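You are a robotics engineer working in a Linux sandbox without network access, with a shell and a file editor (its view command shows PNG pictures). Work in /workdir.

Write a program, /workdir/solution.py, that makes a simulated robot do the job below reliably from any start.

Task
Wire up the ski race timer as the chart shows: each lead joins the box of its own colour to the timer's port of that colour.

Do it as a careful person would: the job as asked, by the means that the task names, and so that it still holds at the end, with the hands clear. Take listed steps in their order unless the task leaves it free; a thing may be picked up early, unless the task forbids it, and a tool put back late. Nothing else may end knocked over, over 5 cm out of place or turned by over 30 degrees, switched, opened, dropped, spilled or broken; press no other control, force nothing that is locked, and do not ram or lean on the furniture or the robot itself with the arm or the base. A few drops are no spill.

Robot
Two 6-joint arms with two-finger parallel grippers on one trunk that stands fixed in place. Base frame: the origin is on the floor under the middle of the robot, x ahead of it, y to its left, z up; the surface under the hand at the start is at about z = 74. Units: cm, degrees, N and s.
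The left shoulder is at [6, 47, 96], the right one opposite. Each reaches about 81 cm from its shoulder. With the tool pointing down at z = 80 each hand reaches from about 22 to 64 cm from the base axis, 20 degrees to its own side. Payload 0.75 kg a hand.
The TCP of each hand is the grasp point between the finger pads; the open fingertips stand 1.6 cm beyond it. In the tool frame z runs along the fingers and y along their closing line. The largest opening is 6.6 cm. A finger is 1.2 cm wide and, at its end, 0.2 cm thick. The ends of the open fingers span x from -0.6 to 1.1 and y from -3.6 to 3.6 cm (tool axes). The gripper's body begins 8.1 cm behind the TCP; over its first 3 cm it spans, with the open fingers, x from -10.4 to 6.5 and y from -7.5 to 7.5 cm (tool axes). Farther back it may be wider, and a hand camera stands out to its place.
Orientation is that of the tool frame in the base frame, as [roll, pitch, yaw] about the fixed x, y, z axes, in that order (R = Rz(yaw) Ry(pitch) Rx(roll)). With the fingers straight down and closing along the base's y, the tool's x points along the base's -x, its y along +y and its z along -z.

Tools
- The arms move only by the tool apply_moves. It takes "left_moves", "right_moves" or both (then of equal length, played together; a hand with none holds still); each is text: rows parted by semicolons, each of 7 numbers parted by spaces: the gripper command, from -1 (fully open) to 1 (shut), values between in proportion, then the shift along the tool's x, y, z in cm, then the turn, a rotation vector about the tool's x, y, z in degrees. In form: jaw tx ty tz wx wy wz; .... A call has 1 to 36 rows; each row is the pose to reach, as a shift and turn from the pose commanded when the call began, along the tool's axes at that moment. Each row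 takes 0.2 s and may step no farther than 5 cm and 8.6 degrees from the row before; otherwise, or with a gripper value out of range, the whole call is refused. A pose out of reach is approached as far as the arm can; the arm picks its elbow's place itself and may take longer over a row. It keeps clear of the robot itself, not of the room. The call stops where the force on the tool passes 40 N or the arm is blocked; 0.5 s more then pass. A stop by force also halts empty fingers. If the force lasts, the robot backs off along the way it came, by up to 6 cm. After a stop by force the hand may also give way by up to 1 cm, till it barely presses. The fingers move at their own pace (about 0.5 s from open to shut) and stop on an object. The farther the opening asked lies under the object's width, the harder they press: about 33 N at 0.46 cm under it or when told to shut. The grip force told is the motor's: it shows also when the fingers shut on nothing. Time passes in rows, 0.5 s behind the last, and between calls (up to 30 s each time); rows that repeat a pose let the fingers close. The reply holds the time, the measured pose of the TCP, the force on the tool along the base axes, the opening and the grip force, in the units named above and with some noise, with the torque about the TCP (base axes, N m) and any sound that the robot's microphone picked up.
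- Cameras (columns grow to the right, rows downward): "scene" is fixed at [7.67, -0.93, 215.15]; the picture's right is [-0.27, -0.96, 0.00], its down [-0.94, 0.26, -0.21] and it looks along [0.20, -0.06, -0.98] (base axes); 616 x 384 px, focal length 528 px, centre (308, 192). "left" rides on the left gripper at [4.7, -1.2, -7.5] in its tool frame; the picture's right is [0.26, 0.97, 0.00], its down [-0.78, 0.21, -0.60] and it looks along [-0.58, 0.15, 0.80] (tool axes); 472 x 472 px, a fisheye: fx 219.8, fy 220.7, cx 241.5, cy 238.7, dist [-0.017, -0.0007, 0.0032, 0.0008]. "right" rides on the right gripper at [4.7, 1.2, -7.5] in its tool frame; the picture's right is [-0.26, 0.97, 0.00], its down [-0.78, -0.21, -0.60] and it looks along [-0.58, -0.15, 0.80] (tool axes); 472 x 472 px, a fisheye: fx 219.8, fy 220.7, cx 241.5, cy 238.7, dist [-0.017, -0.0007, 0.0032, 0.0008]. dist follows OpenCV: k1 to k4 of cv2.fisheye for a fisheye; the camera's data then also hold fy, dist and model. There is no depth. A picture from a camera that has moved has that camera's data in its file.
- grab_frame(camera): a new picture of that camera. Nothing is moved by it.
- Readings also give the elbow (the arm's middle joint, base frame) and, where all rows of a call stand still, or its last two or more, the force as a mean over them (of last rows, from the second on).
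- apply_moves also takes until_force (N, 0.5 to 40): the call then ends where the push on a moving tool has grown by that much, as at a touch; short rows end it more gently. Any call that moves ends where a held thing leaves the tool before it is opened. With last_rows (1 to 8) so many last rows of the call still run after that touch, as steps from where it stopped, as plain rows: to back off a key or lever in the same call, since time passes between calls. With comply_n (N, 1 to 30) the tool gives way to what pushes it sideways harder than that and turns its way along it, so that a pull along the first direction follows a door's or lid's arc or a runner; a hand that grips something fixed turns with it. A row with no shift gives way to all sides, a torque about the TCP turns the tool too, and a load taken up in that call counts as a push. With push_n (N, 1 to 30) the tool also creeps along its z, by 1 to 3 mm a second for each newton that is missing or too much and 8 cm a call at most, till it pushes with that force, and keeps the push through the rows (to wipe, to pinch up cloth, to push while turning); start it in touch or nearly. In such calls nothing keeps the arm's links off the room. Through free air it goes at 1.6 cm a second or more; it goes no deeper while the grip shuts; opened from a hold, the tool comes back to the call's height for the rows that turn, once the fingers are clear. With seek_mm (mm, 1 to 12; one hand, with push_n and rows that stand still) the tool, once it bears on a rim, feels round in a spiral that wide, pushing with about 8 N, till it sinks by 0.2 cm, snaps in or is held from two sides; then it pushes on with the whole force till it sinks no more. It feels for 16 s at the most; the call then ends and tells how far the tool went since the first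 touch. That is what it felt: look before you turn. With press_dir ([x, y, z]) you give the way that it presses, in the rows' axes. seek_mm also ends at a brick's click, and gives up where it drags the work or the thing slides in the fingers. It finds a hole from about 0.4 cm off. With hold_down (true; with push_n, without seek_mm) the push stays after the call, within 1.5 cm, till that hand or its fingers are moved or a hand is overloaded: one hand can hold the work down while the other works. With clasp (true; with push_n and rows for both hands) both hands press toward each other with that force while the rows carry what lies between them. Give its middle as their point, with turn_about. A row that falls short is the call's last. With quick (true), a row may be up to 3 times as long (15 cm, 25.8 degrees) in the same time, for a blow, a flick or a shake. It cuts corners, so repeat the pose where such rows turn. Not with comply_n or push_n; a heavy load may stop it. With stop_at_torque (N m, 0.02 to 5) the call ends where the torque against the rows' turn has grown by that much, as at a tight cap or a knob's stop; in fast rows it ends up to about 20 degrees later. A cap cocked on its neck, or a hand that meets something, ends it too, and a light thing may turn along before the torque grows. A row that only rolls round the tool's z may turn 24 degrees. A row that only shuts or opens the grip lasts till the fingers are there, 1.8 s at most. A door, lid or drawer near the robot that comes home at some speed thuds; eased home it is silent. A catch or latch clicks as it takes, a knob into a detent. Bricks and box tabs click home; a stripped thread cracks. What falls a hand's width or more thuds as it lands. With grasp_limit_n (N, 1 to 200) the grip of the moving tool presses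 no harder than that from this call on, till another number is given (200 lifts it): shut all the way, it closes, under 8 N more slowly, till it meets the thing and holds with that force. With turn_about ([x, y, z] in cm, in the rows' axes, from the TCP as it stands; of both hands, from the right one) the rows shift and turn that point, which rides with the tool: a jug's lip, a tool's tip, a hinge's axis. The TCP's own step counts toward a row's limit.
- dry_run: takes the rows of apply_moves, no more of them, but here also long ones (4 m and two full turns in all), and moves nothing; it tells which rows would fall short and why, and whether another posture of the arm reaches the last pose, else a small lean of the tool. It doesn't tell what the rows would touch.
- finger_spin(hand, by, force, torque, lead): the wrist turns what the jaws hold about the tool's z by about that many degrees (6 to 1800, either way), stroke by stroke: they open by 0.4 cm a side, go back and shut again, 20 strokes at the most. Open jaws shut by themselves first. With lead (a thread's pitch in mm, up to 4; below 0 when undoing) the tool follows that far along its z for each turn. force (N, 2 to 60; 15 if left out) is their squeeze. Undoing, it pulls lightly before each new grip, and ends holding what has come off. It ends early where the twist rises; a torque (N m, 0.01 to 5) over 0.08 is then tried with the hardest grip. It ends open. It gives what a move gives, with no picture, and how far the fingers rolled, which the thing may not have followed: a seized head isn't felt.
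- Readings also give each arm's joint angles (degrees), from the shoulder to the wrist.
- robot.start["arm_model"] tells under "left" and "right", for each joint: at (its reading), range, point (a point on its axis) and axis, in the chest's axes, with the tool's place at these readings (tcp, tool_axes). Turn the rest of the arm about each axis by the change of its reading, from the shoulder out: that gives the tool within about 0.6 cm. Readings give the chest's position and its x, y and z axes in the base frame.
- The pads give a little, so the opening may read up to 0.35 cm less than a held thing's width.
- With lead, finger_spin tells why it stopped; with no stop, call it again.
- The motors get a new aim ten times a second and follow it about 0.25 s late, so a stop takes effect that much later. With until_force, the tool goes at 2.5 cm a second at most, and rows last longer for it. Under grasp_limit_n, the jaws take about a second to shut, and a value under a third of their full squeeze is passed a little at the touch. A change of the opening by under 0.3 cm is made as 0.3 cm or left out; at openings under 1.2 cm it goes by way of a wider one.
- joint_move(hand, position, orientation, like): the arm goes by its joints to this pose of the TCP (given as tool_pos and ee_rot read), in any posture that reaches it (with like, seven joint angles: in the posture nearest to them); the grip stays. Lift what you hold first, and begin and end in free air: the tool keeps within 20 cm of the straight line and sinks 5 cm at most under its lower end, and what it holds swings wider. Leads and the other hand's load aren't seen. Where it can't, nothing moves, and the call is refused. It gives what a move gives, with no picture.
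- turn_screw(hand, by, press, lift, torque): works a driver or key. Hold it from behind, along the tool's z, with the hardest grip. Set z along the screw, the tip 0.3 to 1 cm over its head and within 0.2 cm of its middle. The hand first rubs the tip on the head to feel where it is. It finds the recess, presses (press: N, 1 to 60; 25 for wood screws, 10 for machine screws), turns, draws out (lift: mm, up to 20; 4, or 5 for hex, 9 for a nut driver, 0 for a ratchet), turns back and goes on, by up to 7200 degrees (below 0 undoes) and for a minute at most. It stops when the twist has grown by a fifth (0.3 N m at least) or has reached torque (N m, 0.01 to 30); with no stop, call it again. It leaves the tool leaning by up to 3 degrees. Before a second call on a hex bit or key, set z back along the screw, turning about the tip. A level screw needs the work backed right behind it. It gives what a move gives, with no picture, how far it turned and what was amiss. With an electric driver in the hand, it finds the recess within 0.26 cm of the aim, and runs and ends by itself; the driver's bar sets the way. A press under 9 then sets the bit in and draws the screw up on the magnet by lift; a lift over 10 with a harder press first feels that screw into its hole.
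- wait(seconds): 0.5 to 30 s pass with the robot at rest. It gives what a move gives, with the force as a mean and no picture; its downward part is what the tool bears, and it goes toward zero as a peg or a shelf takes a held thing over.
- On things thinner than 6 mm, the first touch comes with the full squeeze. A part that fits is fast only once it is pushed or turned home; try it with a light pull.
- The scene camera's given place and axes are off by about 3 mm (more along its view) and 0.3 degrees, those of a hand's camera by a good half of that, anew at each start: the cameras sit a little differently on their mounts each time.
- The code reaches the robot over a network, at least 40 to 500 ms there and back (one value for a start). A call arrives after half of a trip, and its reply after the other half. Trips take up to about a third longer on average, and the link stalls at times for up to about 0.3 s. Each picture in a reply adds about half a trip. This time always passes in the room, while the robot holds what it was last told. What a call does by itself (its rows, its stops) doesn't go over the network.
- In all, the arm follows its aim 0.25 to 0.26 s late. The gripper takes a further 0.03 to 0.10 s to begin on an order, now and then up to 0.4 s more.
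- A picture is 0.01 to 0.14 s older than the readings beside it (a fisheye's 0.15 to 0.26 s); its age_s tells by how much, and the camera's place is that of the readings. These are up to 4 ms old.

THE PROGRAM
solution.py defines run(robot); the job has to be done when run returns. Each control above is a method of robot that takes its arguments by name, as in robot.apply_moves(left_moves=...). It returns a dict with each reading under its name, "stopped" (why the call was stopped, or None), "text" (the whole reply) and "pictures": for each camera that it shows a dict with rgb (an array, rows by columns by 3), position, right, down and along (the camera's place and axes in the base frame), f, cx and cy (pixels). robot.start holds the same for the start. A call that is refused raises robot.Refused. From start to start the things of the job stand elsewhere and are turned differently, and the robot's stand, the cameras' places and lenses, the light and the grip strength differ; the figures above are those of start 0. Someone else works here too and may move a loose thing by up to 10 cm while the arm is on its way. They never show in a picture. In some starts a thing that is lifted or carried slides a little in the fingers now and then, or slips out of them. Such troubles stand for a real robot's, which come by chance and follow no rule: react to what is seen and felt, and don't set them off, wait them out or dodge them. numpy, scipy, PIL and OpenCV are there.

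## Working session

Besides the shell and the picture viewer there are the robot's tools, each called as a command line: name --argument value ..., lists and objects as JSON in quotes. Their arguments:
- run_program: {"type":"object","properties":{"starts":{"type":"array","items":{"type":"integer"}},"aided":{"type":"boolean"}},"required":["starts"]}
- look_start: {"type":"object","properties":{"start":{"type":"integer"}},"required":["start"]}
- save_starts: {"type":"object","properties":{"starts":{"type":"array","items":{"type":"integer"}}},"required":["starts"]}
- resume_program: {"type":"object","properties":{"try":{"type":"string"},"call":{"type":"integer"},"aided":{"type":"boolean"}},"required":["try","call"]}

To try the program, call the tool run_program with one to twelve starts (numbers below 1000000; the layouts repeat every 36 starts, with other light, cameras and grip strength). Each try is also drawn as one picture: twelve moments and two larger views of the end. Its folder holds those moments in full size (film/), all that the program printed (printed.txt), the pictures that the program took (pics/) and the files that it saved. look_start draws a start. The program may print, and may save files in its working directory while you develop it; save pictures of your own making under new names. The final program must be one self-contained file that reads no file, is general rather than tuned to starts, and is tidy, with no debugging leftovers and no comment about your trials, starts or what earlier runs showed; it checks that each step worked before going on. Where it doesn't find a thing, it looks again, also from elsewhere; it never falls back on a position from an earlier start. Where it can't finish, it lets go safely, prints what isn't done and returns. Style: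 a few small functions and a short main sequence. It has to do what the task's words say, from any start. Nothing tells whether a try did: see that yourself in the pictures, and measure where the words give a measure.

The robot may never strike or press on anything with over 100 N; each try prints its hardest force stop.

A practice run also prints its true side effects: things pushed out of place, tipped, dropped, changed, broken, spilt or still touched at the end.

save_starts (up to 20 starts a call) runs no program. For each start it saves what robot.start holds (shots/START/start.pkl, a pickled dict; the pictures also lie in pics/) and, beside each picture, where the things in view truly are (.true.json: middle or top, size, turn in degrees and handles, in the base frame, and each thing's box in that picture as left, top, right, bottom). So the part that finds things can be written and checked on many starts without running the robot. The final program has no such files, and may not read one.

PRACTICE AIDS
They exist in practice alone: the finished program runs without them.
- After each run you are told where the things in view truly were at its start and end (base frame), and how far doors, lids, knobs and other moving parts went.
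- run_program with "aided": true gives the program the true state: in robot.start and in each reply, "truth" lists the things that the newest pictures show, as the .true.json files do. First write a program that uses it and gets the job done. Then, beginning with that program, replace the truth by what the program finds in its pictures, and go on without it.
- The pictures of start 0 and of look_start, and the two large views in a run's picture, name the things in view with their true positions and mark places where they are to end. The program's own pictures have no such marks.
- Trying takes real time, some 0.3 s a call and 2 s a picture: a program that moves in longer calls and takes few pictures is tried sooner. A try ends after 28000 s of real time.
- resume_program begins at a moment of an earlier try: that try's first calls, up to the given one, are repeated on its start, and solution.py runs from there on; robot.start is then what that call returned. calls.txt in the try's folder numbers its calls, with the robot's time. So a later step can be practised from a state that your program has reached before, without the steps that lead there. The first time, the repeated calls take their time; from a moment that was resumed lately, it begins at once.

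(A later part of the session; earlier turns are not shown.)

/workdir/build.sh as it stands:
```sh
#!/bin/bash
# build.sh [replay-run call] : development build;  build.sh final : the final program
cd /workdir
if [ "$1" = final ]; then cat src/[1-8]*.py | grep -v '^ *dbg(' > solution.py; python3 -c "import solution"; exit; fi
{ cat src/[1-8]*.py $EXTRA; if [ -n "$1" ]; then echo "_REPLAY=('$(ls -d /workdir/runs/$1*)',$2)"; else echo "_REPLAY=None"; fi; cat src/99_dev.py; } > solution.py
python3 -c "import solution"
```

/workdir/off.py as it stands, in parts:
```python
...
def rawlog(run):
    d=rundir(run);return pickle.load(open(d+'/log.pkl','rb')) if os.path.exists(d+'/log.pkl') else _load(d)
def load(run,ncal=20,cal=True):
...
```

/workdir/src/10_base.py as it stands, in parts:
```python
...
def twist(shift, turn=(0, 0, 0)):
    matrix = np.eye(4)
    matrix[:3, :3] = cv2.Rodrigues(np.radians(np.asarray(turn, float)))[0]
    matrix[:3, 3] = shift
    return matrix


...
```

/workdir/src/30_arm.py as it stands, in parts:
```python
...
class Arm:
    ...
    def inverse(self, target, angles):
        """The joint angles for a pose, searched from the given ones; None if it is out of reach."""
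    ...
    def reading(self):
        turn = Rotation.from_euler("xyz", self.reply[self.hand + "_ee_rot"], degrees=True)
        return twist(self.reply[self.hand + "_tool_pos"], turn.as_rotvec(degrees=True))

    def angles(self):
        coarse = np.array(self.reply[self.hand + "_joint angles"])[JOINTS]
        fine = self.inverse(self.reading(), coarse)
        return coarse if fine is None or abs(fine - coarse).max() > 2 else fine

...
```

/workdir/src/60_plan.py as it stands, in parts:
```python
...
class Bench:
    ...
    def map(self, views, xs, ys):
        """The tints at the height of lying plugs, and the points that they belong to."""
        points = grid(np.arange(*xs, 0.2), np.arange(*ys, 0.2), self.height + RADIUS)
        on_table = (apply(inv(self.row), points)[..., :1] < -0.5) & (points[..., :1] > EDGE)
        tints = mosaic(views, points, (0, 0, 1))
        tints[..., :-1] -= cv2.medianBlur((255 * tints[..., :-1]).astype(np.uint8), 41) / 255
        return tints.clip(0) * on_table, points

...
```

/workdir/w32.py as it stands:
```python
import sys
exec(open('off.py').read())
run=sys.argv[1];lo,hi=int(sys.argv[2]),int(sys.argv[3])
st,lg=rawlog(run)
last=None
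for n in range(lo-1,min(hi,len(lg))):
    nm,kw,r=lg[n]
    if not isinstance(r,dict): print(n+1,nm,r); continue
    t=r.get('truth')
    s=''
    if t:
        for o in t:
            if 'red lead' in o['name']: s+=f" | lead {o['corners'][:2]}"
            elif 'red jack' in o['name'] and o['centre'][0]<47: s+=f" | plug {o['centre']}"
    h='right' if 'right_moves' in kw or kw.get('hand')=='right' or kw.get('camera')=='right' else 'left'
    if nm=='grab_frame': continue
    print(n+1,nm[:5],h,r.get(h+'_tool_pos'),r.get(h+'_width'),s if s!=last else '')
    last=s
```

```bash
cd /workdir && sed -n '/^## (.red., .box.) 614/,$p' runs/039_start59/dbg.txt | cut -c1-200 | grep -v -E 'descend|near|push|sweep|touch|relaxed|  down|trail' | head -70; python3 w32.py 039 622 650
```

```text
## ('red', 'box') 614 [(0.27, 47.9, 1.0, -80), (0.24, 47.9, 4.8, 80), (0.24, 44.7, -4.0, 20), (0.19, 22.7, -10.4, -150)] ['right']
  plan right red [ 20.3 -10.4] (-10, 0, 0) (array([ 31.89, -17.45]), 0) ('TUG', array([ 24.5, -10.4]))
  tug 616 [ 24.5 -10.4] [ 0.8 -0.2  0. ]
   width 0.03 623
  way [array([ 25.2 , -10.6 ,  77.57]), array([ 46.89,  -1.45, 102.01]), array([ 31.78, -17.45,  78.07]), array([ 31.78, -17.45,  76.27])]
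  call 624 apply_moves stopped: stopped in row 36 (right hand): the arm was blocked; the commanded pose is now the measured one
  TROUBLE the right arm did not get to its goal 626
## ('red', 'box') 632 [(1.25, 23.5, -3.2, 110), (0.37, 24.7, -7.0, -80), (0.31, 43.1, -2.6, 70), (0.29, 41.9, -5.6, -110)] ['right']
  plan right red [23.5 -3.2] (30, 12, 0) (array([28.3,  2. ]), 105) 
  close look 634 1.27 0.57 [23.5  -3.2  74.74] [23.38 -3.24 74.74] 110 105 pitch 1.3
   width 1.35 641
   tail first 55
## ('red', 'box') 654 [(1.05, 28.1, 2.4, 100), (0.31, 43.1, -2.4, 70), (0.29, 41.9, -5.6, -110), (0.27, 47.9, 3.2, -80)] ['right']
  plan right red [28.1  2.4] (30, 0, 0) None 
  close look 656 1.4 0.56 [28.1   2.4  74.74] [27.92  2.4  74.74] 100 99 pitch 1.1
   width 1.32 663
   tail first 35
  measure 666 0.43 held [-0.09 -0.01 -0.28] [-0.   -2.39 -0.1 ] socket [0.   0.06 0.03] q [ 44.98  18.79 117.23 -21.86  32.67  66.78]
  seated 687 0.44 2.94 [-1.56  0.01  0.  ] [-0.   -0.06 -0.05]
  seated 691 0.2 4.84 [ 0.34 -0.01  0.  ] [ 0.   -0.01  0.05]
  seated 695 0.39 2.95 [-1.55 -0.01  0.  ] [-0.   -0.   -0.05]
  seated 699 0.36 3.04 [-1.46  0.01  0.  ] [-0.   -0.08 -0.1 ]
  seated 703 0.42 2.95 [-1.55  0.    0.  ] [-0.   -0.03 -0.03]
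  seated 706 0.36 2.96 [-1.54 -0.   -0.  ] [-0.   -0.02 -0.01]
  seated 710 0.39 3.02 [-1.48 -0.    0.  ] [-0.   -0.07 -0.06]
  seated 714 0.39 2.78 [-1.72 -0.    0.  ] [ 0.   -0.04  0.01]
  call 725 apply_moves stopped: stopped in row 9 (left hand): the force on the tool passed its limit at 40 N (the readings are from after the stop); the commanded pose is now the measured one
  seated 734 0.36 2.88 [-1.62 -0.    0.  ] [ 0.   -0.08  0.04]
  seated 738 0.38 2.91 [-1.59  0.01  0.  ] [-0.   -0.03 -0.04]
## ('yellow', 'port') 746 [(0.88, 44.9, -4.0, 10), (0.29, 48.5, 22.4, 0), (0.2, 44.7, 22.4, 170), (0.18, 44.7, -2.6, -60)] ['right', 'left']
  plan right yellow [44.9 -4. ] (30, -12, 0) (array([32.3, -2. ]), 0) 
  close look 748 0.71 0.45 [44.9  -4.   74.74] [44.57 -4.05 74.77] 10 15 pitch 1.3
   width 1.32 755
   tail first 20
  call 756 apply_moves stopped: stopped in row 17 (right hand): the held thing left the tool; the commanded pose is now the measured one
  TROUBLE the plug is held back or has slipped 759
## ('yellow', 'port') 765 [(0.54, 42.7, -5.6, -10), (0.51, 47.7, 25.6, 40), (0.3, 45.1, 23.4, -140), (0.25, 48.7, 24.6, -30)] ['right', 'left']
  plan right yellow [42.7 -5.6] (30, 0, 0) (array([25.5,  2. ]), 120) ('TUG', array([35.5,  2. ]))
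  tug 767 [35.5  2. ] [-0.35  0.2   0.  ]
   width 0.33 774
  way [array([35.93,  0.86, 77.78]), array([25.93,  1.26, 78.28]), array([25.93,  1.26, 76.48])]
## ('yellow', 'port') 784 [(1.12, 32.9, -5.0, -20), (0.45, 47.9, 25.6, 70), (0.25, 29.1, -3.0, 150), (0.23, 45.1, 23.4, -140)] ['right', 'left']
  plan right yellow [32.9 -5. ] (30, 0, 0) None 
  close look 786 1.34 0.53 [32.9  -5.   74.74] [32.91 -5.02 74.74] -20 -21 pitch 1.1
   width 1.35 793
   tail first 45
  measure 796 0.43 held [-0.12 -0.02 -0.1 ] [ 0.   -2.21  0.08] socket [ 0.   -0.06  0.04] q [ 59.85  41.89  75.37 -17.12  55.65  72.59]
  seated 817 0.43 2.98 [-1.52 -0.    0.  ] [ 0.    0.03 -0.  ]
  seated 821 0.38 2.97 [-1.53 -0.02  0.  ] [ 0.   -0.01  0.  ]
  seated 825 0.38 3.01 [-1.49  0.    0.  ] [-0.   -0.08 -0.05]
  seated 829 0.4 2.94 [-1.56  0.01  0.  ] [-0.   -0.04 -0.02]
  seated 832 0.35 2.93 [-1.57  0.   -0.  ] [ 0.    0.01 -0.03]
  seated 836 0.37 3.0 [-1.5  -0.01  0.  ] [ 0.   -0.07  0.02]
  seated 840 0.38 3.06 [-1.44 -0.01 -0.  ] [-0.    0.06  0.08]
  seated 844 0.4 3.02 [-1.48  0.    0.  ] [ 0.   -0.08  0.01]
  seated 848 0.42 2.99 [-1.51  0.01  0.  ] [ 0.    0.   -0.04]
real time 1276 calls 850
622 apply right [25.15, -10.37, 75.82] 2.55  | lead [[18.6, -10.1, 52.6], [18.7, -10.3, 58.3]] | plug [18.7, -10.2, 49.3]
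623 apply right [25.19, -10.32, 75.83] 0.03  | lead [[18.7, -9.8, 52.6], [18.8, -10.1, 58.4]] | plug [18.7, -9.9, 49.3]
624 apply right [44.76, -4.13, 92.33] 0.03  | lead [[28.2, -5.6, 74.8], [28.2, -5.6, 74.8]] | plug [24.9, -5.6, 74.8]
625 apply right [44.75, -4.15, 92.35] 2.52  | lead [[28.2, -5.4, 74.8], [28.2, -5.4, 74.8]] | plug [24.9, -5.4, 74.8]
626 joint right [31.14, -37.5, 100.46] 2.52  | lead [[29.5, -11.2, 74.8], [31.9, -21.5, 74.3]] | plug [30.2, -8.0, 74.8]
627 apply left [40.03, 9.1, 97.77] 6.57  | lead [[24.2, -5.3, 74.8], [38.1, -21.5, 74.5]] | plug [23.4, -2.1, 74.8]
629 joint left [30.89, 37.79, 100.43] 6.57 
630 apply right [39.67, -8.84, 98.13] 6.6 
632 joint right [30.96, -37.48, 100.46] 6.6 
633 apply right [24.35, -3.71, 83.21] 6.6 
635 apply right [24.3, -3.77, 83.09] 2.52 
636 apply right [24.23, -3.97, 79.98] 2.52 
637 apply right [24.49, -3.67, 79.01] 2.52 
638 apply right [24.34, -3.63, 78.15] 2.52 
639 apply right [24.44, -3.77, 76.52] 2.4 
640 apply right [24.42, -3.78, 76.54] 2.46 
641 apply right [24.47, -3.74, 76.55] 1.35  | lead [[24.1, -5.3, 74.8], [38.1, -21.4, 74.4]] | plug [23.3, -2.1, 74.8]
642 apply right [23.85, -3.5, 85.71] 1.35  | lead [[24.2, -5.3, 85.8], [36.2, -20.7, 74.2]] | plug [23.8, -3.5, 83.1]
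643 apply right [28.93, 1.21, 80.03] 1.35  | lead [[28.7, -0.3, 78.2], [38.5, -21.2, 74.8]] | plug [27.9, 2.9, 78.1]
644 apply right [29.43, 1.48, 77.7] 1.35  | lead [[29.2, 0.0, 75.8], [38.3, -21.2, 74.7]] | plug [28.3, 3.2, 75.8]
645 apply right [29.45, 1.34, 76.69] 1.35  | lead [[29.2, -0.1, 74.8], [38.2, -21.0, 74.9]] | plug [28.4, 3.1, 74.8]
646 apply right [29.43, 1.3, 76.61] 2.55  | lead [[28.5, 0.2, 74.7], [38.5, -21.2, 74.7]] | plug [28.0, 3.5, 74.7]
647 apply right [29.24, 1.1, 89.38] 2.55 
648 apply right [30.94, -37.67, 101.67] 6.54 
649 apply left [39.9, 8.96, 98.06] 6.57 
```

```bash
cd /workdir && python3 - <<'EOF'
exec(open('off.py').read())
for run,ns in (('039',(623,624)),('038',(624,625,626))):
    st,lg=rawlog(run)
    for n in ns:
        nm,kw,r=lg[n-1]
        print(run,n,{k:v for k,v in r.items() if k.startswith('right') or k=='time_s'}, r['stopped'])
        print('  rows',len(kw['right_moves'].split(';')))
st,lg=rawlog('039')
print(lg[623][2]['text'][:600])
arms,views,lg=load('039')
a=arms[1];a.reply=lg[622][2]
print(a.angles(), a.limits.T)
rows=[list(map(float,x.split())) for x in lg[623][1]['right_moves'].split(';')]
q=a.angles();c0=a.reading()
for k,r in enumerate(rows):
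    T=c0@twist(r[1:4],r[4:]);q=a.inverse(T,q)
    if k%3==2: print(k+1,T[:3,3],q)
EOF
```

```text
039 623 {'time_s': 1367.5, 'right_tool_pos': [25.19, -10.32, 75.83], 'right_ee_rot': [179.3, -11.0, 176.3], 'right_contact_force': [-0.1, 0.0, 0.0], 'right_mean force': [0.17, 0.07, 0.43], 'right_torque': [0.13, -0.09, -0.04], 'right_width': 0.03, 'right_grip_force': 32.8, 'right_joint angles': [57.6, 35.1, 0.0, 101.1, 13.2, 49.3, 52.2], 'right_elbow': [17.9, -28.31, 117.1], "right joints allow a turn about the tool's z of": [120.0, -220.0]} None
  rows 3
039 624 {'time_s': 1375.4, 'right_tool_pos': [44.76, -4.13, 92.33], 'right_ee_rot': [-173.9, 35.5, -176.6], 'right_contact_force': [-1.0, -2.8, -2.0], 'right_torque': [0.07, -0.03, 0.05], 'right_width': 0.03, 'right_grip_force': 32.5, 'right_joint angles': [58.5, 37.4, 0.0, 67.5, -36.5, 63.6, 70.4], 'right_elbow': [18.0, -27.4, 116.21], "right joints allow a turn about the tool's z of": [100.0, -240.0]} stopped in row 36 (right hand): the arm was blocked; the commanded pose is now the measured one
  rows 36
038 624 {'time_s': 1373.2, 'right_tool_pos': [25.47, -9.89, 76.0], 'right_ee_rot': [-179.1, 10.8, -3.9], 'right_contact_force': [-0.8, 1.0, 0.0], 'right_mean force': [-0.46, -0.81, -0.48], 'right_torque': [-0.1, 0.06, 0.02], 'right_width': 0.03, 'right_grip_force': 23.9, 'right_joint angles': [57.6, 35.4, 0.0, 100.1, 13.0, 49.7, -127.3], 'right_elbow': [17.9, -28.2, 117.01], "right joints allow a turn about the tool's z of": [300.0, -40.0]} None
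  rows 3
038 625 {'time_s': 1381.3, 'right_tool_pos': [45.15, -5.71, 96.03], 'right_ee_rot': [177.6, -34.2, 1.2], 'right_contact_force': [6.7, 10.5, -0.1], 'right_torque': [-0.12, 0.04, -0.1], 'right_width': 0.03, 'right_grip_force': 23.9, 'right_joint angles': [56.3, 31.9, 0.0, 69.2, -32.7, 63.9, -113.4], 'right_elbow': [17.61, -29.6, 118.32], "right joints allow a turn about the tool's z of": [290.0, -60.0]} None
  rows 36
038 626 {'time_s': 1386.7, 'right_tool_pos': [38.96, -18.88, 76.64], 'right_ee_rot': [-178.6, 10.8, -4.0], 'right_contact_force': [-0.3, 2.0, 2.8], 'right_torque': [-0.08, 0.11, 0.02], 'right_width': 0.03, 'right_grip_force': 23.0, 'right_joint angles': [36.8, 38.0, 0.0, 93.2, 9.6, 56.5, -145.0], 'right_elbow': [24.48, -33.12, 115.99], "right joints allow a turn about the tool's z of": [320.0, -30.0]} None
  rows 23
time_s: 1375.4
left_tool_pos: [30.81, 37.93, 100.48]
left_ee_rot: [-179.7, -1.2, 179.1]
left_contact_force: [0.9, 0.1, 1.3]
left_torque: [0.03, 0.13, -0.02]
left_width: 6.57
left_grip_force: 0.0
left_joint angles: [19.6, -16.1, 0.0, 117.7, 0.7, 79.5, 18.6]
left_elbow: [3.49, 47.93, 126.5]
right_tool_pos: [44.76, -4.13, 92.33]
right_ee_rot: [-173.9, 35.5, -176.6]
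right_contact_force: [-1.0, -2.8, -2.0]
right_torque: [0.07, -0.03, 0.05]
right_width: 0.03
right_grip_force: 32.5
right_joint angles: [58.5, 37.4, 0.0, 67.5, -36.5, 63.6, 70.4]
right_elbow: [18.0, -27.4, 116.21]
right joints allow a t
quality 0.5960978949169947
None
[ 57.58  35.14 101.14  13.27  49.23  52.14] [[-175. -104.    2. -175. -105. -175.]
 [ 175.   70.  178.  175.  126.  175.]]
3 [26.49 -9.48 79.73] [57.47 30.76 99.23 10.53 52.8  54.06]
6 [28.62 -8.51 82.37] [57.99 28.75 96.1   4.34 54.21 56.44]
9 [30.91 -7.63 85.01] [58.35 27.35 92.66 -1.87 55.62 58.82]
12 [33.19 -6.75 87.65] [58.74 26.53 88.91 -8.07 57.02 61.2 ]
15 [35.47 -5.88 90.28] [ 59.14  26.3   84.86 -14.28  58.42  63.59]
18 [37.66 -5.17 90.63] [ 59.51  29.15  80.48 -20.5   59.8   66.  ]
21 [39.99 -4.21 93.17] [ 59.82  30.08  75.68 -26.72  61.2   68.4 ]
24 [42.33 -3.25 95.71] [ 60.06  31.63  70.4  -32.94  62.59  70.81]
27 [44.66 -2.29 98.24] [ 60.21  33.84  64.46 -39.17  63.99  73.24]
30 [ 46.99  -1.34 100.78] [ 60.25  36.83  57.61 -45.41  65.38  75.67]
33 [45.27 -3.63 99.93] [ 58.86  31.11  66.01 -38.65  63.69  71.36]
36 [43.6  -5.32 97.31] [ 57.68  28.67  72.36 -32.43  62.32  67.57]
```

```bash
cd /workdir && ./build.sh final && python3 lint.py solution.py; awk 'length>120' solution.py; wc solution.py; grep -n -E 'dbg|truth|open\(|pickle|ncall' solution.py; cat src/20_view.py src/40_cal.py src/50_find.py
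```

```text
long calibrate 23
long steps 23
unused def run
 1169  7609 57671 solution.py

# ---------------------------------------------------------------- pictures

class View:
    """A hand camera's picture, with the posture it was taken in."""

    def __init__(self, arm, picture):
        self.arm, self.rgb, self.angles = arm, picture["rgb"], arm.angles()
        self.read = twist(picture["position"], turn_of(np.c_[picture["right"], picture["down"], picture["along"]]))
        self.centre = np.array([picture["cx"], picture["cy"]])
        self.focal = np.array([picture["f"], picture["fy"]])
        self.lens = [*picture["dist"][::-1], 1]
        self.pose = self.corrected(arm.error)

    def corrected(self, error):
        """The camera's pose, given the errors of the joints' readings and of the camera's mount."""
        change = self.arm.forward(self.angles + error[:6])[0] @ inv(self.arm.forward(self.angles)[0])
        return change @ self.read @ twist(error[6:9], error[9:])

    def pixels(self, points):
        local = apply(inv(self.pose), points)
        radius = np.hypot(local[..., 0], local[..., 1]) + 1e-9
        angle = np.arctan2(radius, local[..., 2])
        scale = angle * np.polyval(self.lens, angle ** 2) / radius
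        return self.centre + self.focal * local[..., :2] * scale[..., None]

    def rays(self, pixels):
        """Directions in the camera's own axes."""
        flat = (pixels - self.centre) / self.focal
        angle = radius = norm(flat, axis=-1) + 1e-9
        for _ in range(6):
            angle = radius / np.polyval(self.lens, angle ** 2)
        return np.concatenate([flat * (np.sin(angle) / radius)[..., None], np.cos(angle)[..., None]], -1)

    def sample(self, image, points):
        """What an image of this view holds at a grid of points in the room."""
        return cv2.remap(image, self.pixels(points).astype(np.float32), None, cv2.INTER_LINEAR)

    def soft(self):
        return cv2.GaussianBlur(self.rgb.astype(np.float32), (0, 0), 0.7)

    def tints(self):
        """How strongly each pixel shows each of the colours, and, in a last layer, how dark it is."""
        light = cv2.medianBlur(self.rgb, 71)[..., 1:2] / self.arm.white[1]
        r, g, b = np.moveaxis(self.soft / self.arm.white / light.clip(0.7, 1.1), 2, 0)
        layers = [5.5 * (g - np.maximum(r, b)), 2 * (r - np.maximum(g, b)) - 0.1, 2.3 * (np.minimum(r, g) - 1.15 * b),
                  2.2 * (b - np.maximum(r, g)), 1.5 - 2.2 * np.max([r, g, b], axis=0)]
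        return np.dstack(layers).clip(0, 1).astype(np.float32)

    def hues(self):
        """For each colour an image that is brighter where the picture leans toward that colour."""
        return dict(zip(COLOURS, np.moveaxis(self.soft / self.arm.white @ HUES.T, 2, 0)))

    def contrast(self, colour, curves, reach):
        """How well curves in the room lie on edges of the picture that have the colour on their left."""
        pixels = self.pixels(curves)
        along = np.gradient(pixels, axis=-2)
        normal = reach * along[..., ::-1] * (1, -1) / norm(along, axis=-1, keepdims=True)
        where = np.moveaxis(np.array([pixels + normal, pixels - normal])[..., ::-1], -1, 0)
        left, right = map_coordinates(self.hues[colour], where, order=1)
        return np.sqrt(np.maximum(left - right + 0.01, 0)).mean()


def mosaic(views, points, normal):
    """The tints of a plane, given as a grid of points, put together from the views that see it best."""
    total, weights = 0, 1e-12
    for view in views:
        ray = view.pose[:3, 3] - points
        weight = view.sample(view.arm.unhidden, points) * np.maximum(ray @ normal, 0) / norm(ray, axis=-1) ** 4
        total, weights = total + view.sample(view.tints, points) * weight[..., None], weights + weight
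    return (total / weights[..., None]).astype(np.float32)


# ---------------------------------------------------------------- calibration

SURVEY = (  # x, y, z, yaw, lean and roll of the left hand; the right one mirrors them
    (36, 20, 99, 0, 0, 0), (36, 18, 94, -80, 25, 0), (37, 14, 92, -45, 35, 12), (38, 8, 92, -10, 30, -12),
    (34, 4, 88, 0, 30, 0), (33, 14, 88, 15, 25, 15), (35, 24, 88, -20, 22, -10), (33, 33, 90, 10, 10, 0),
    (36, 38, 94, -35, 25, 10), (34, 30, 100, -15, 15, 0))
PARK = (31, 38, 101, 0, 0, 0)


def station(arm, x, y, z, yaw, lean, roll):
    return tool_pose((x, arm.side * y, z), arm.side * yaw, lean, arm.side * roll)


def survey(arm, attempt):
    """Take pictures from many postures; learn from them what the gripper hides and what white looks like."""
    views = []
    for place in SURVEY:
        arm.move(twist((-attempt, 0, 1.5 * attempt)) @ station(arm, *place))
        views.append(arm.look())
    arm.move(station(arm, *PARK))
    brightness = np.percentile([view.soft.max(2) for view in views], 80, axis=0)
    arm.unhidden = cv2.erode((brightness > 0.5 * np.percentile(brightness, 85)).astype(np.uint8), np.ones((9, 9)))
    table = grid(np.arange(24, 42, 0.5), np.arange(-35, 35, 0.5), TABLE)
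    seen = [view.sample(view.rgb, table)[view.sample(arm.unhidden, table) > 0] for view in views]
    arm.white = np.median(np.concatenate(seen), axis=0)
    return views


def matches(views):
    """Rays to the same details of the room in pairs of views: indices i, j and rays a, b."""
    sift, found, pairs = cv2.SIFT_create(1200, contrastThreshold=0.012), [], []
    for view in views:
        points, codes = sift.detectAndCompute(cv2.cvtColor(view.rgb, cv2.COLOR_RGB2GRAY), view.arm.unhidden)
        found.append((view.rays(np.array([p.pt for p in points]) - 0.25), np.sqrt(codes / codes.sum(1, keepdims=True))))
    for i, j in itertools.combinations(range(len(views)), 2):
        likeness = found[i][1] @ found[j][1].T
        best, (second, first) = likeness.argmax(1), np.partition(likeness, -2, 1)[:, -2:].T
        sure = np.nonzero((likeness.argmax(0)[best] == np.arange(len(best))) & (1 - first < 0.55 * (1 - second)))[0]
        if len(sure) >= 15:
            pairs += [(i, j, found[i][0][k], found[j][0][best[k]]) for k in sure[:150]]
    if not pairs:
        raise Trouble("the pictures have nothing in common")
    return [np.array(column) for column in zip(*pairs)]


def calibrate(arms, views):
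    """Find the errors of joint readings and camera mounts that make matching rays meet."""
    i, j, a, b = matches(views)

    def misses(errors):
        cameras = np.array([view.corrected(errors.reshape(2, 12)[arms.index(view.arm)]) for view in views])
        ray_a, ray_b = np.einsum("nij,nj->ni", cameras[i, :3, :3], a), np.einsum("nij,nj->ni", cameras[j, :3, :3], b)
        base = cameras[i, :3, 3] - cameras[j, :3, 3]
        normal_a, normal_b = np.cross(base, ray_a), np.cross(base, ray_b)
        return views[0].focal[0] * (normal_a * ray_b).sum(1) / np.sqrt((normal_a ** 2 + normal_b ** 2).sum(1) + 1e-6)

    errors, spread = np.zeros(24), np.tile([1.2, 0.6, 0.6, 2, 2, 2] + [0.2] * 6, 2)
    for tolerance in (15, 15, 10, 6, 4, 2, 1, 1, 0.6, 0.6, 0.6, 0.6):
        miss = misses(errors)
        weight = 1 / np.hypot(1, miss / tolerance) / max(tolerance, 1)
        slope = np.array([(misses(errors + 1e-4 * unit) - miss) / 1e-4 * weight for unit in np.eye(24)])
        errors -= solve(slope @ slope.T + np.diag(spread ** -2.0), slope @ (miss * weight) + errors / spread ** 2)
    dbg("quality", np.mean(abs(miss) < 1))
    if np.mean(abs(miss) < 1) < 0.25:
        raise Trouble("the pictures do not agree with each other")
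    for arm, error in zip(arms, errors.reshape(2, 12)):
        arm.error = error
    for view in views:
        view.pose = view.corrected(view.arm.error)


# ---------------------------------------------------------------- finding sockets and plugs

def rim(socket):
    """The edge of the disc round a socket."""
    angle = np.linspace(0, 2 * np.pi, 36, endpoint=False)
    return apply(socket, DISC * np.c_[0 * angle, np.cos(angle), np.sin(angle)])


def fit_socket(views, socket, key, depth=True):
    """Shift a socket's pose till its disc lies on the edges in the pictures: a port's is coloured, a box's dark."""
    def score(shift, reach):
        edge = rim(socket @ twist(shift * (depth, 1, 1)))[::-1 if key[1] == "port" else 1]
        return sum(view.contrast(key[0], edge, reach) for view in views)

    for reach in (3, 2, 1):
        socket = socket @ twist(climb(lambda shift: score(shift, reach), np.full(3, 0.06 * reach)) * (depth, 1, 1))
    return socket


def facing(views, socket):
    """The views that show a socket's disc largest."""
    clear = [view for view in views if view.sample(view.arm.unhidden, rim(socket)[None]).all()]
    return sorted(clear, key=lambda view: -np.ptp(view.pixels(rim(socket)), axis=0).prod())[:8]


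def find_sockets(views):
    """For each colour the poses of the timer's port (a coloured disc) and of the box's socket (a dark one)."""
    xs, ys, zs = np.arange(38, 62, 0.5), np.arange(-56, 56, 0.25), TABLE + np.arange(1, 8.5, 0.25)
    radius = norm(grid(*[np.arange(-2.25, 2.3, 0.25)] * 2), axis=-1)
    disc, ring = (radius > 0.4) & (radius < 1.3), (radius > 1.6) & (radius < 2.2)
    kernel = disc / disc.sum() - ring / ring.sum()
    scores = np.array([cv2.filter2D(mosaic(views, grid(x, ys, zs), (-1, 0, 0)), -1, kernel)[:, 8:-8] for x in xs])
    sockets = {}
    for (layer, colour), (kind, sign) in itertools.product(enumerate(COLOURS), (("port", 1), ("box", -1))):
        i, j, k = np.unravel_index(np.argmax(sign * scores[..., layer]), scores.shape[:3])
        socket = pose((xs[i], ys[j], zs[k + 8]))
        sockets[colour, kind] = fit_socket(facing(views, socket), socket, (colour, kind))
    return lined_up(views, sockets)


def lined_up(views, sockets):
    """The sockets, turned to face out of their row; one that is found a little off the row is fitted again in it."""
    xs, ys, zs = np.transpose([socket[:3, 3] for socket in sockets.values()])
    slope, offset = siegelslopes(xs, ys)
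    for key, x, y, z in zip(sockets, xs, ys, zs):
        in_row = pose((offset + slope * y, y, np.median(zs)), -np.degrees(slope))
        sockets[key], off = pose((x, y, z), yaw_of(in_row)), norm(in_row[:3, 3] - (x, y, z))
        if off > 3:
            raise Trouble(f"the socket of the {key[0]} {key[1]} is not found")
        if off > 0.35:
            sockets[key] = fit_socket(facing(views, in_row), in_row, key, depth=False)
    return sockets


def patch(layer, yaw, back, front, right, left):
    """For each 0.2 cm cell of a map, the mean over a rectangle given in the axes of a plug lying there."""
    along, aside, _ = np.moveaxis(apply(pose(yaw=-yaw), grid(*[np.arange(-25, 26) * 0.2] * 2, 0)), 2, 0)
    inside = (along > back) & (along < front) & (aside > right) & (aside < left)
    return cv2.filter2D(layer, -1, inside / inside.sum(), borderType=cv2.BORDER_CONSTANT)


def find_plugs(tints, points, colour):
    """The likeliest plugs of a colour in a map of the table, as scores from 0 to 1 and poses."""
    tint, dark, scores = tints[..., COLOURS.index(colour)], tints[..., -1], []
    for yaw in range(0, 360, 10):
        body = np.minimum(patch(tint, yaw, -1.3, 1.3, 0.1, 0.65), patch(tint, yaw, -1.3, 1.3, -0.65, -0.1))
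        flank = np.minimum(patch(tint, yaw, -1.3, 1.3, 0.95, 1.5), patch(tint, yaw, -1.3, 1.3, -1.5, -0.95))
        boot, cord = patch(dark - tint / 2, yaw, -2.4, -1.65, -0.35, 0.35), patch(tint, yaw, -4.2, -2.8, -0.4, 0.4)
        pin = patch(dark / 2 + tint, yaw, 1.8, 4, -0.4, 0.4)
        scores.append((body - flank).clip(0) * (0.8 + 0.5 * (boot + cord - pin)))
    best, yaws, plugs = np.max(scores, axis=0), 10 * np.argmax(scores, axis=0), []
    for _ in range(4):
        cell = np.unravel_index(best.argmax(), best.shape)
        plugs.append((best[cell], pose(points[cell], yaws[cell])))
        local = apply(inv(plugs[-1][1]), points)
        best[np.hypot(local[..., 0] / 3.2, local[..., 1] / 1.4) < 1] = 0
    return plugs


def find_cords(tints, points, colour):
    """Poses along the cords of a colour in a map of the table, where they run straight with nothing beside them."""
    tint, clutter, scores = tints[..., COLOURS.index(colour)], tints[..., :-1].max(2), []
    for yaw in range(0, 180, 10):
        core = np.minimum(patch(tint, yaw, -1.5, 0, -0.25, 0.25), patch(tint, yaw, 0, 1.5, -0.25, 0.25))
        beside = patch(clutter, yaw, -1.2, 1.2, 0.65, 1.8) + patch(clutter, yaw, -1.2, 1.2, -1.8, -0.65)
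        scores.append(core - 2 * beside)
    best, yaws, cords = np.max(scores, axis=0), 10 * np.argmax(scores, axis=0), []
    while best.max() > 0.08:
        cell = np.unravel_index(best.argmax(), best.shape)
        cords.append(pose(points[cell], yaws[cell]))
        best[norm(points - points[cell], axis=-1) < 1.5] = 0
    return cords


def cord_lengths(tints, points, colour, plug):
    """For each cell of a map, how far it is from a plug along the cord of that colour; off the cord, over CORD."""
    tint = tints[..., COLOURS.index(colour)]
    cord = cv2.dilate(((tint > 0.1) & (tint == tints[..., :-1].max(2))).astype(np.uint8), np.ones((7, 7)))
    reached, lengths = (norm(points - plug[:3, 3], axis=-1) < 3).astype(np.uint8), 3
    for _ in range(5 * CORD):
        reached, lengths = reached | cv2.dilate(reached, None) & cord, lengths + 0.2 * (1 - reached)
    return lengths


def outline(view, plug):
    """The edges of a plug's coloured parts as a view from behind sees them, each with the colour on its left."""
    eye, part = apply(inv(plug), view.pose[:3, 3]), np.linspace(-1, 1, 9)
    up, side = np.arctan2(eye[2], eye[1]), np.arccos(RADIUS / max(norm(eye[1:]), RADIUS))
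    end, edge = HALF - 0.04, RADIUS - 0.02
    curves = [(1.3 * part, RADIUS, side), (-1.3 * part, RADIUS, -side), (end, edge, -1.2 * part),
              (-end, edge, 2.0 - 0.3 * part), (-end, edge, -2.0 - 0.3 * part),
              (-HALF, 0.43, 1.5 * part), (-HALF - BOOT, 0.26, -0.9 * part)]
    curves = [np.broadcast_arrays(x, r * np.cos(up + angle), r * np.sin(up + angle)) for x, r, angle in curves]
    return apply(plug, np.moveaxis(curves, 1, 2))


def fit_plug(view, plug, colour, freedom):
    """Move a plug's pose till its outline fits a picture; freedom is the spread of x, y, z, yaw and pitch."""
    def score(change, reach):
        edges = outline(view, plug @ pose(change[:3], *change[3:]))
        return view.contrast(colour, edges, reach) - 0.002 * norm(change / freedom) ** 2

    tries = np.random.default_rng(0).normal(size=(500, 5)) * freedom * np.linspace(0, 1, 500)[:, None]
    change, strides = max(tries, key=lambda change: score(change, 5)), np.array([0.04, 0.03, 0.03, 0.6, 0.8])
    for reach in (4, 2, 1):
        change = change + climb(lambda step: score(change + step, reach), reach * strides)
    return plug @ pose(change[:3], *change[3:]), score(change, 2)
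```

```bash
cd /workdir && cp solution.py old/final2.py && md5sum solution.py
```

```text
2f16fb7c2a0fad4e1abc3cdc0dbdc4f7  solution.py
```

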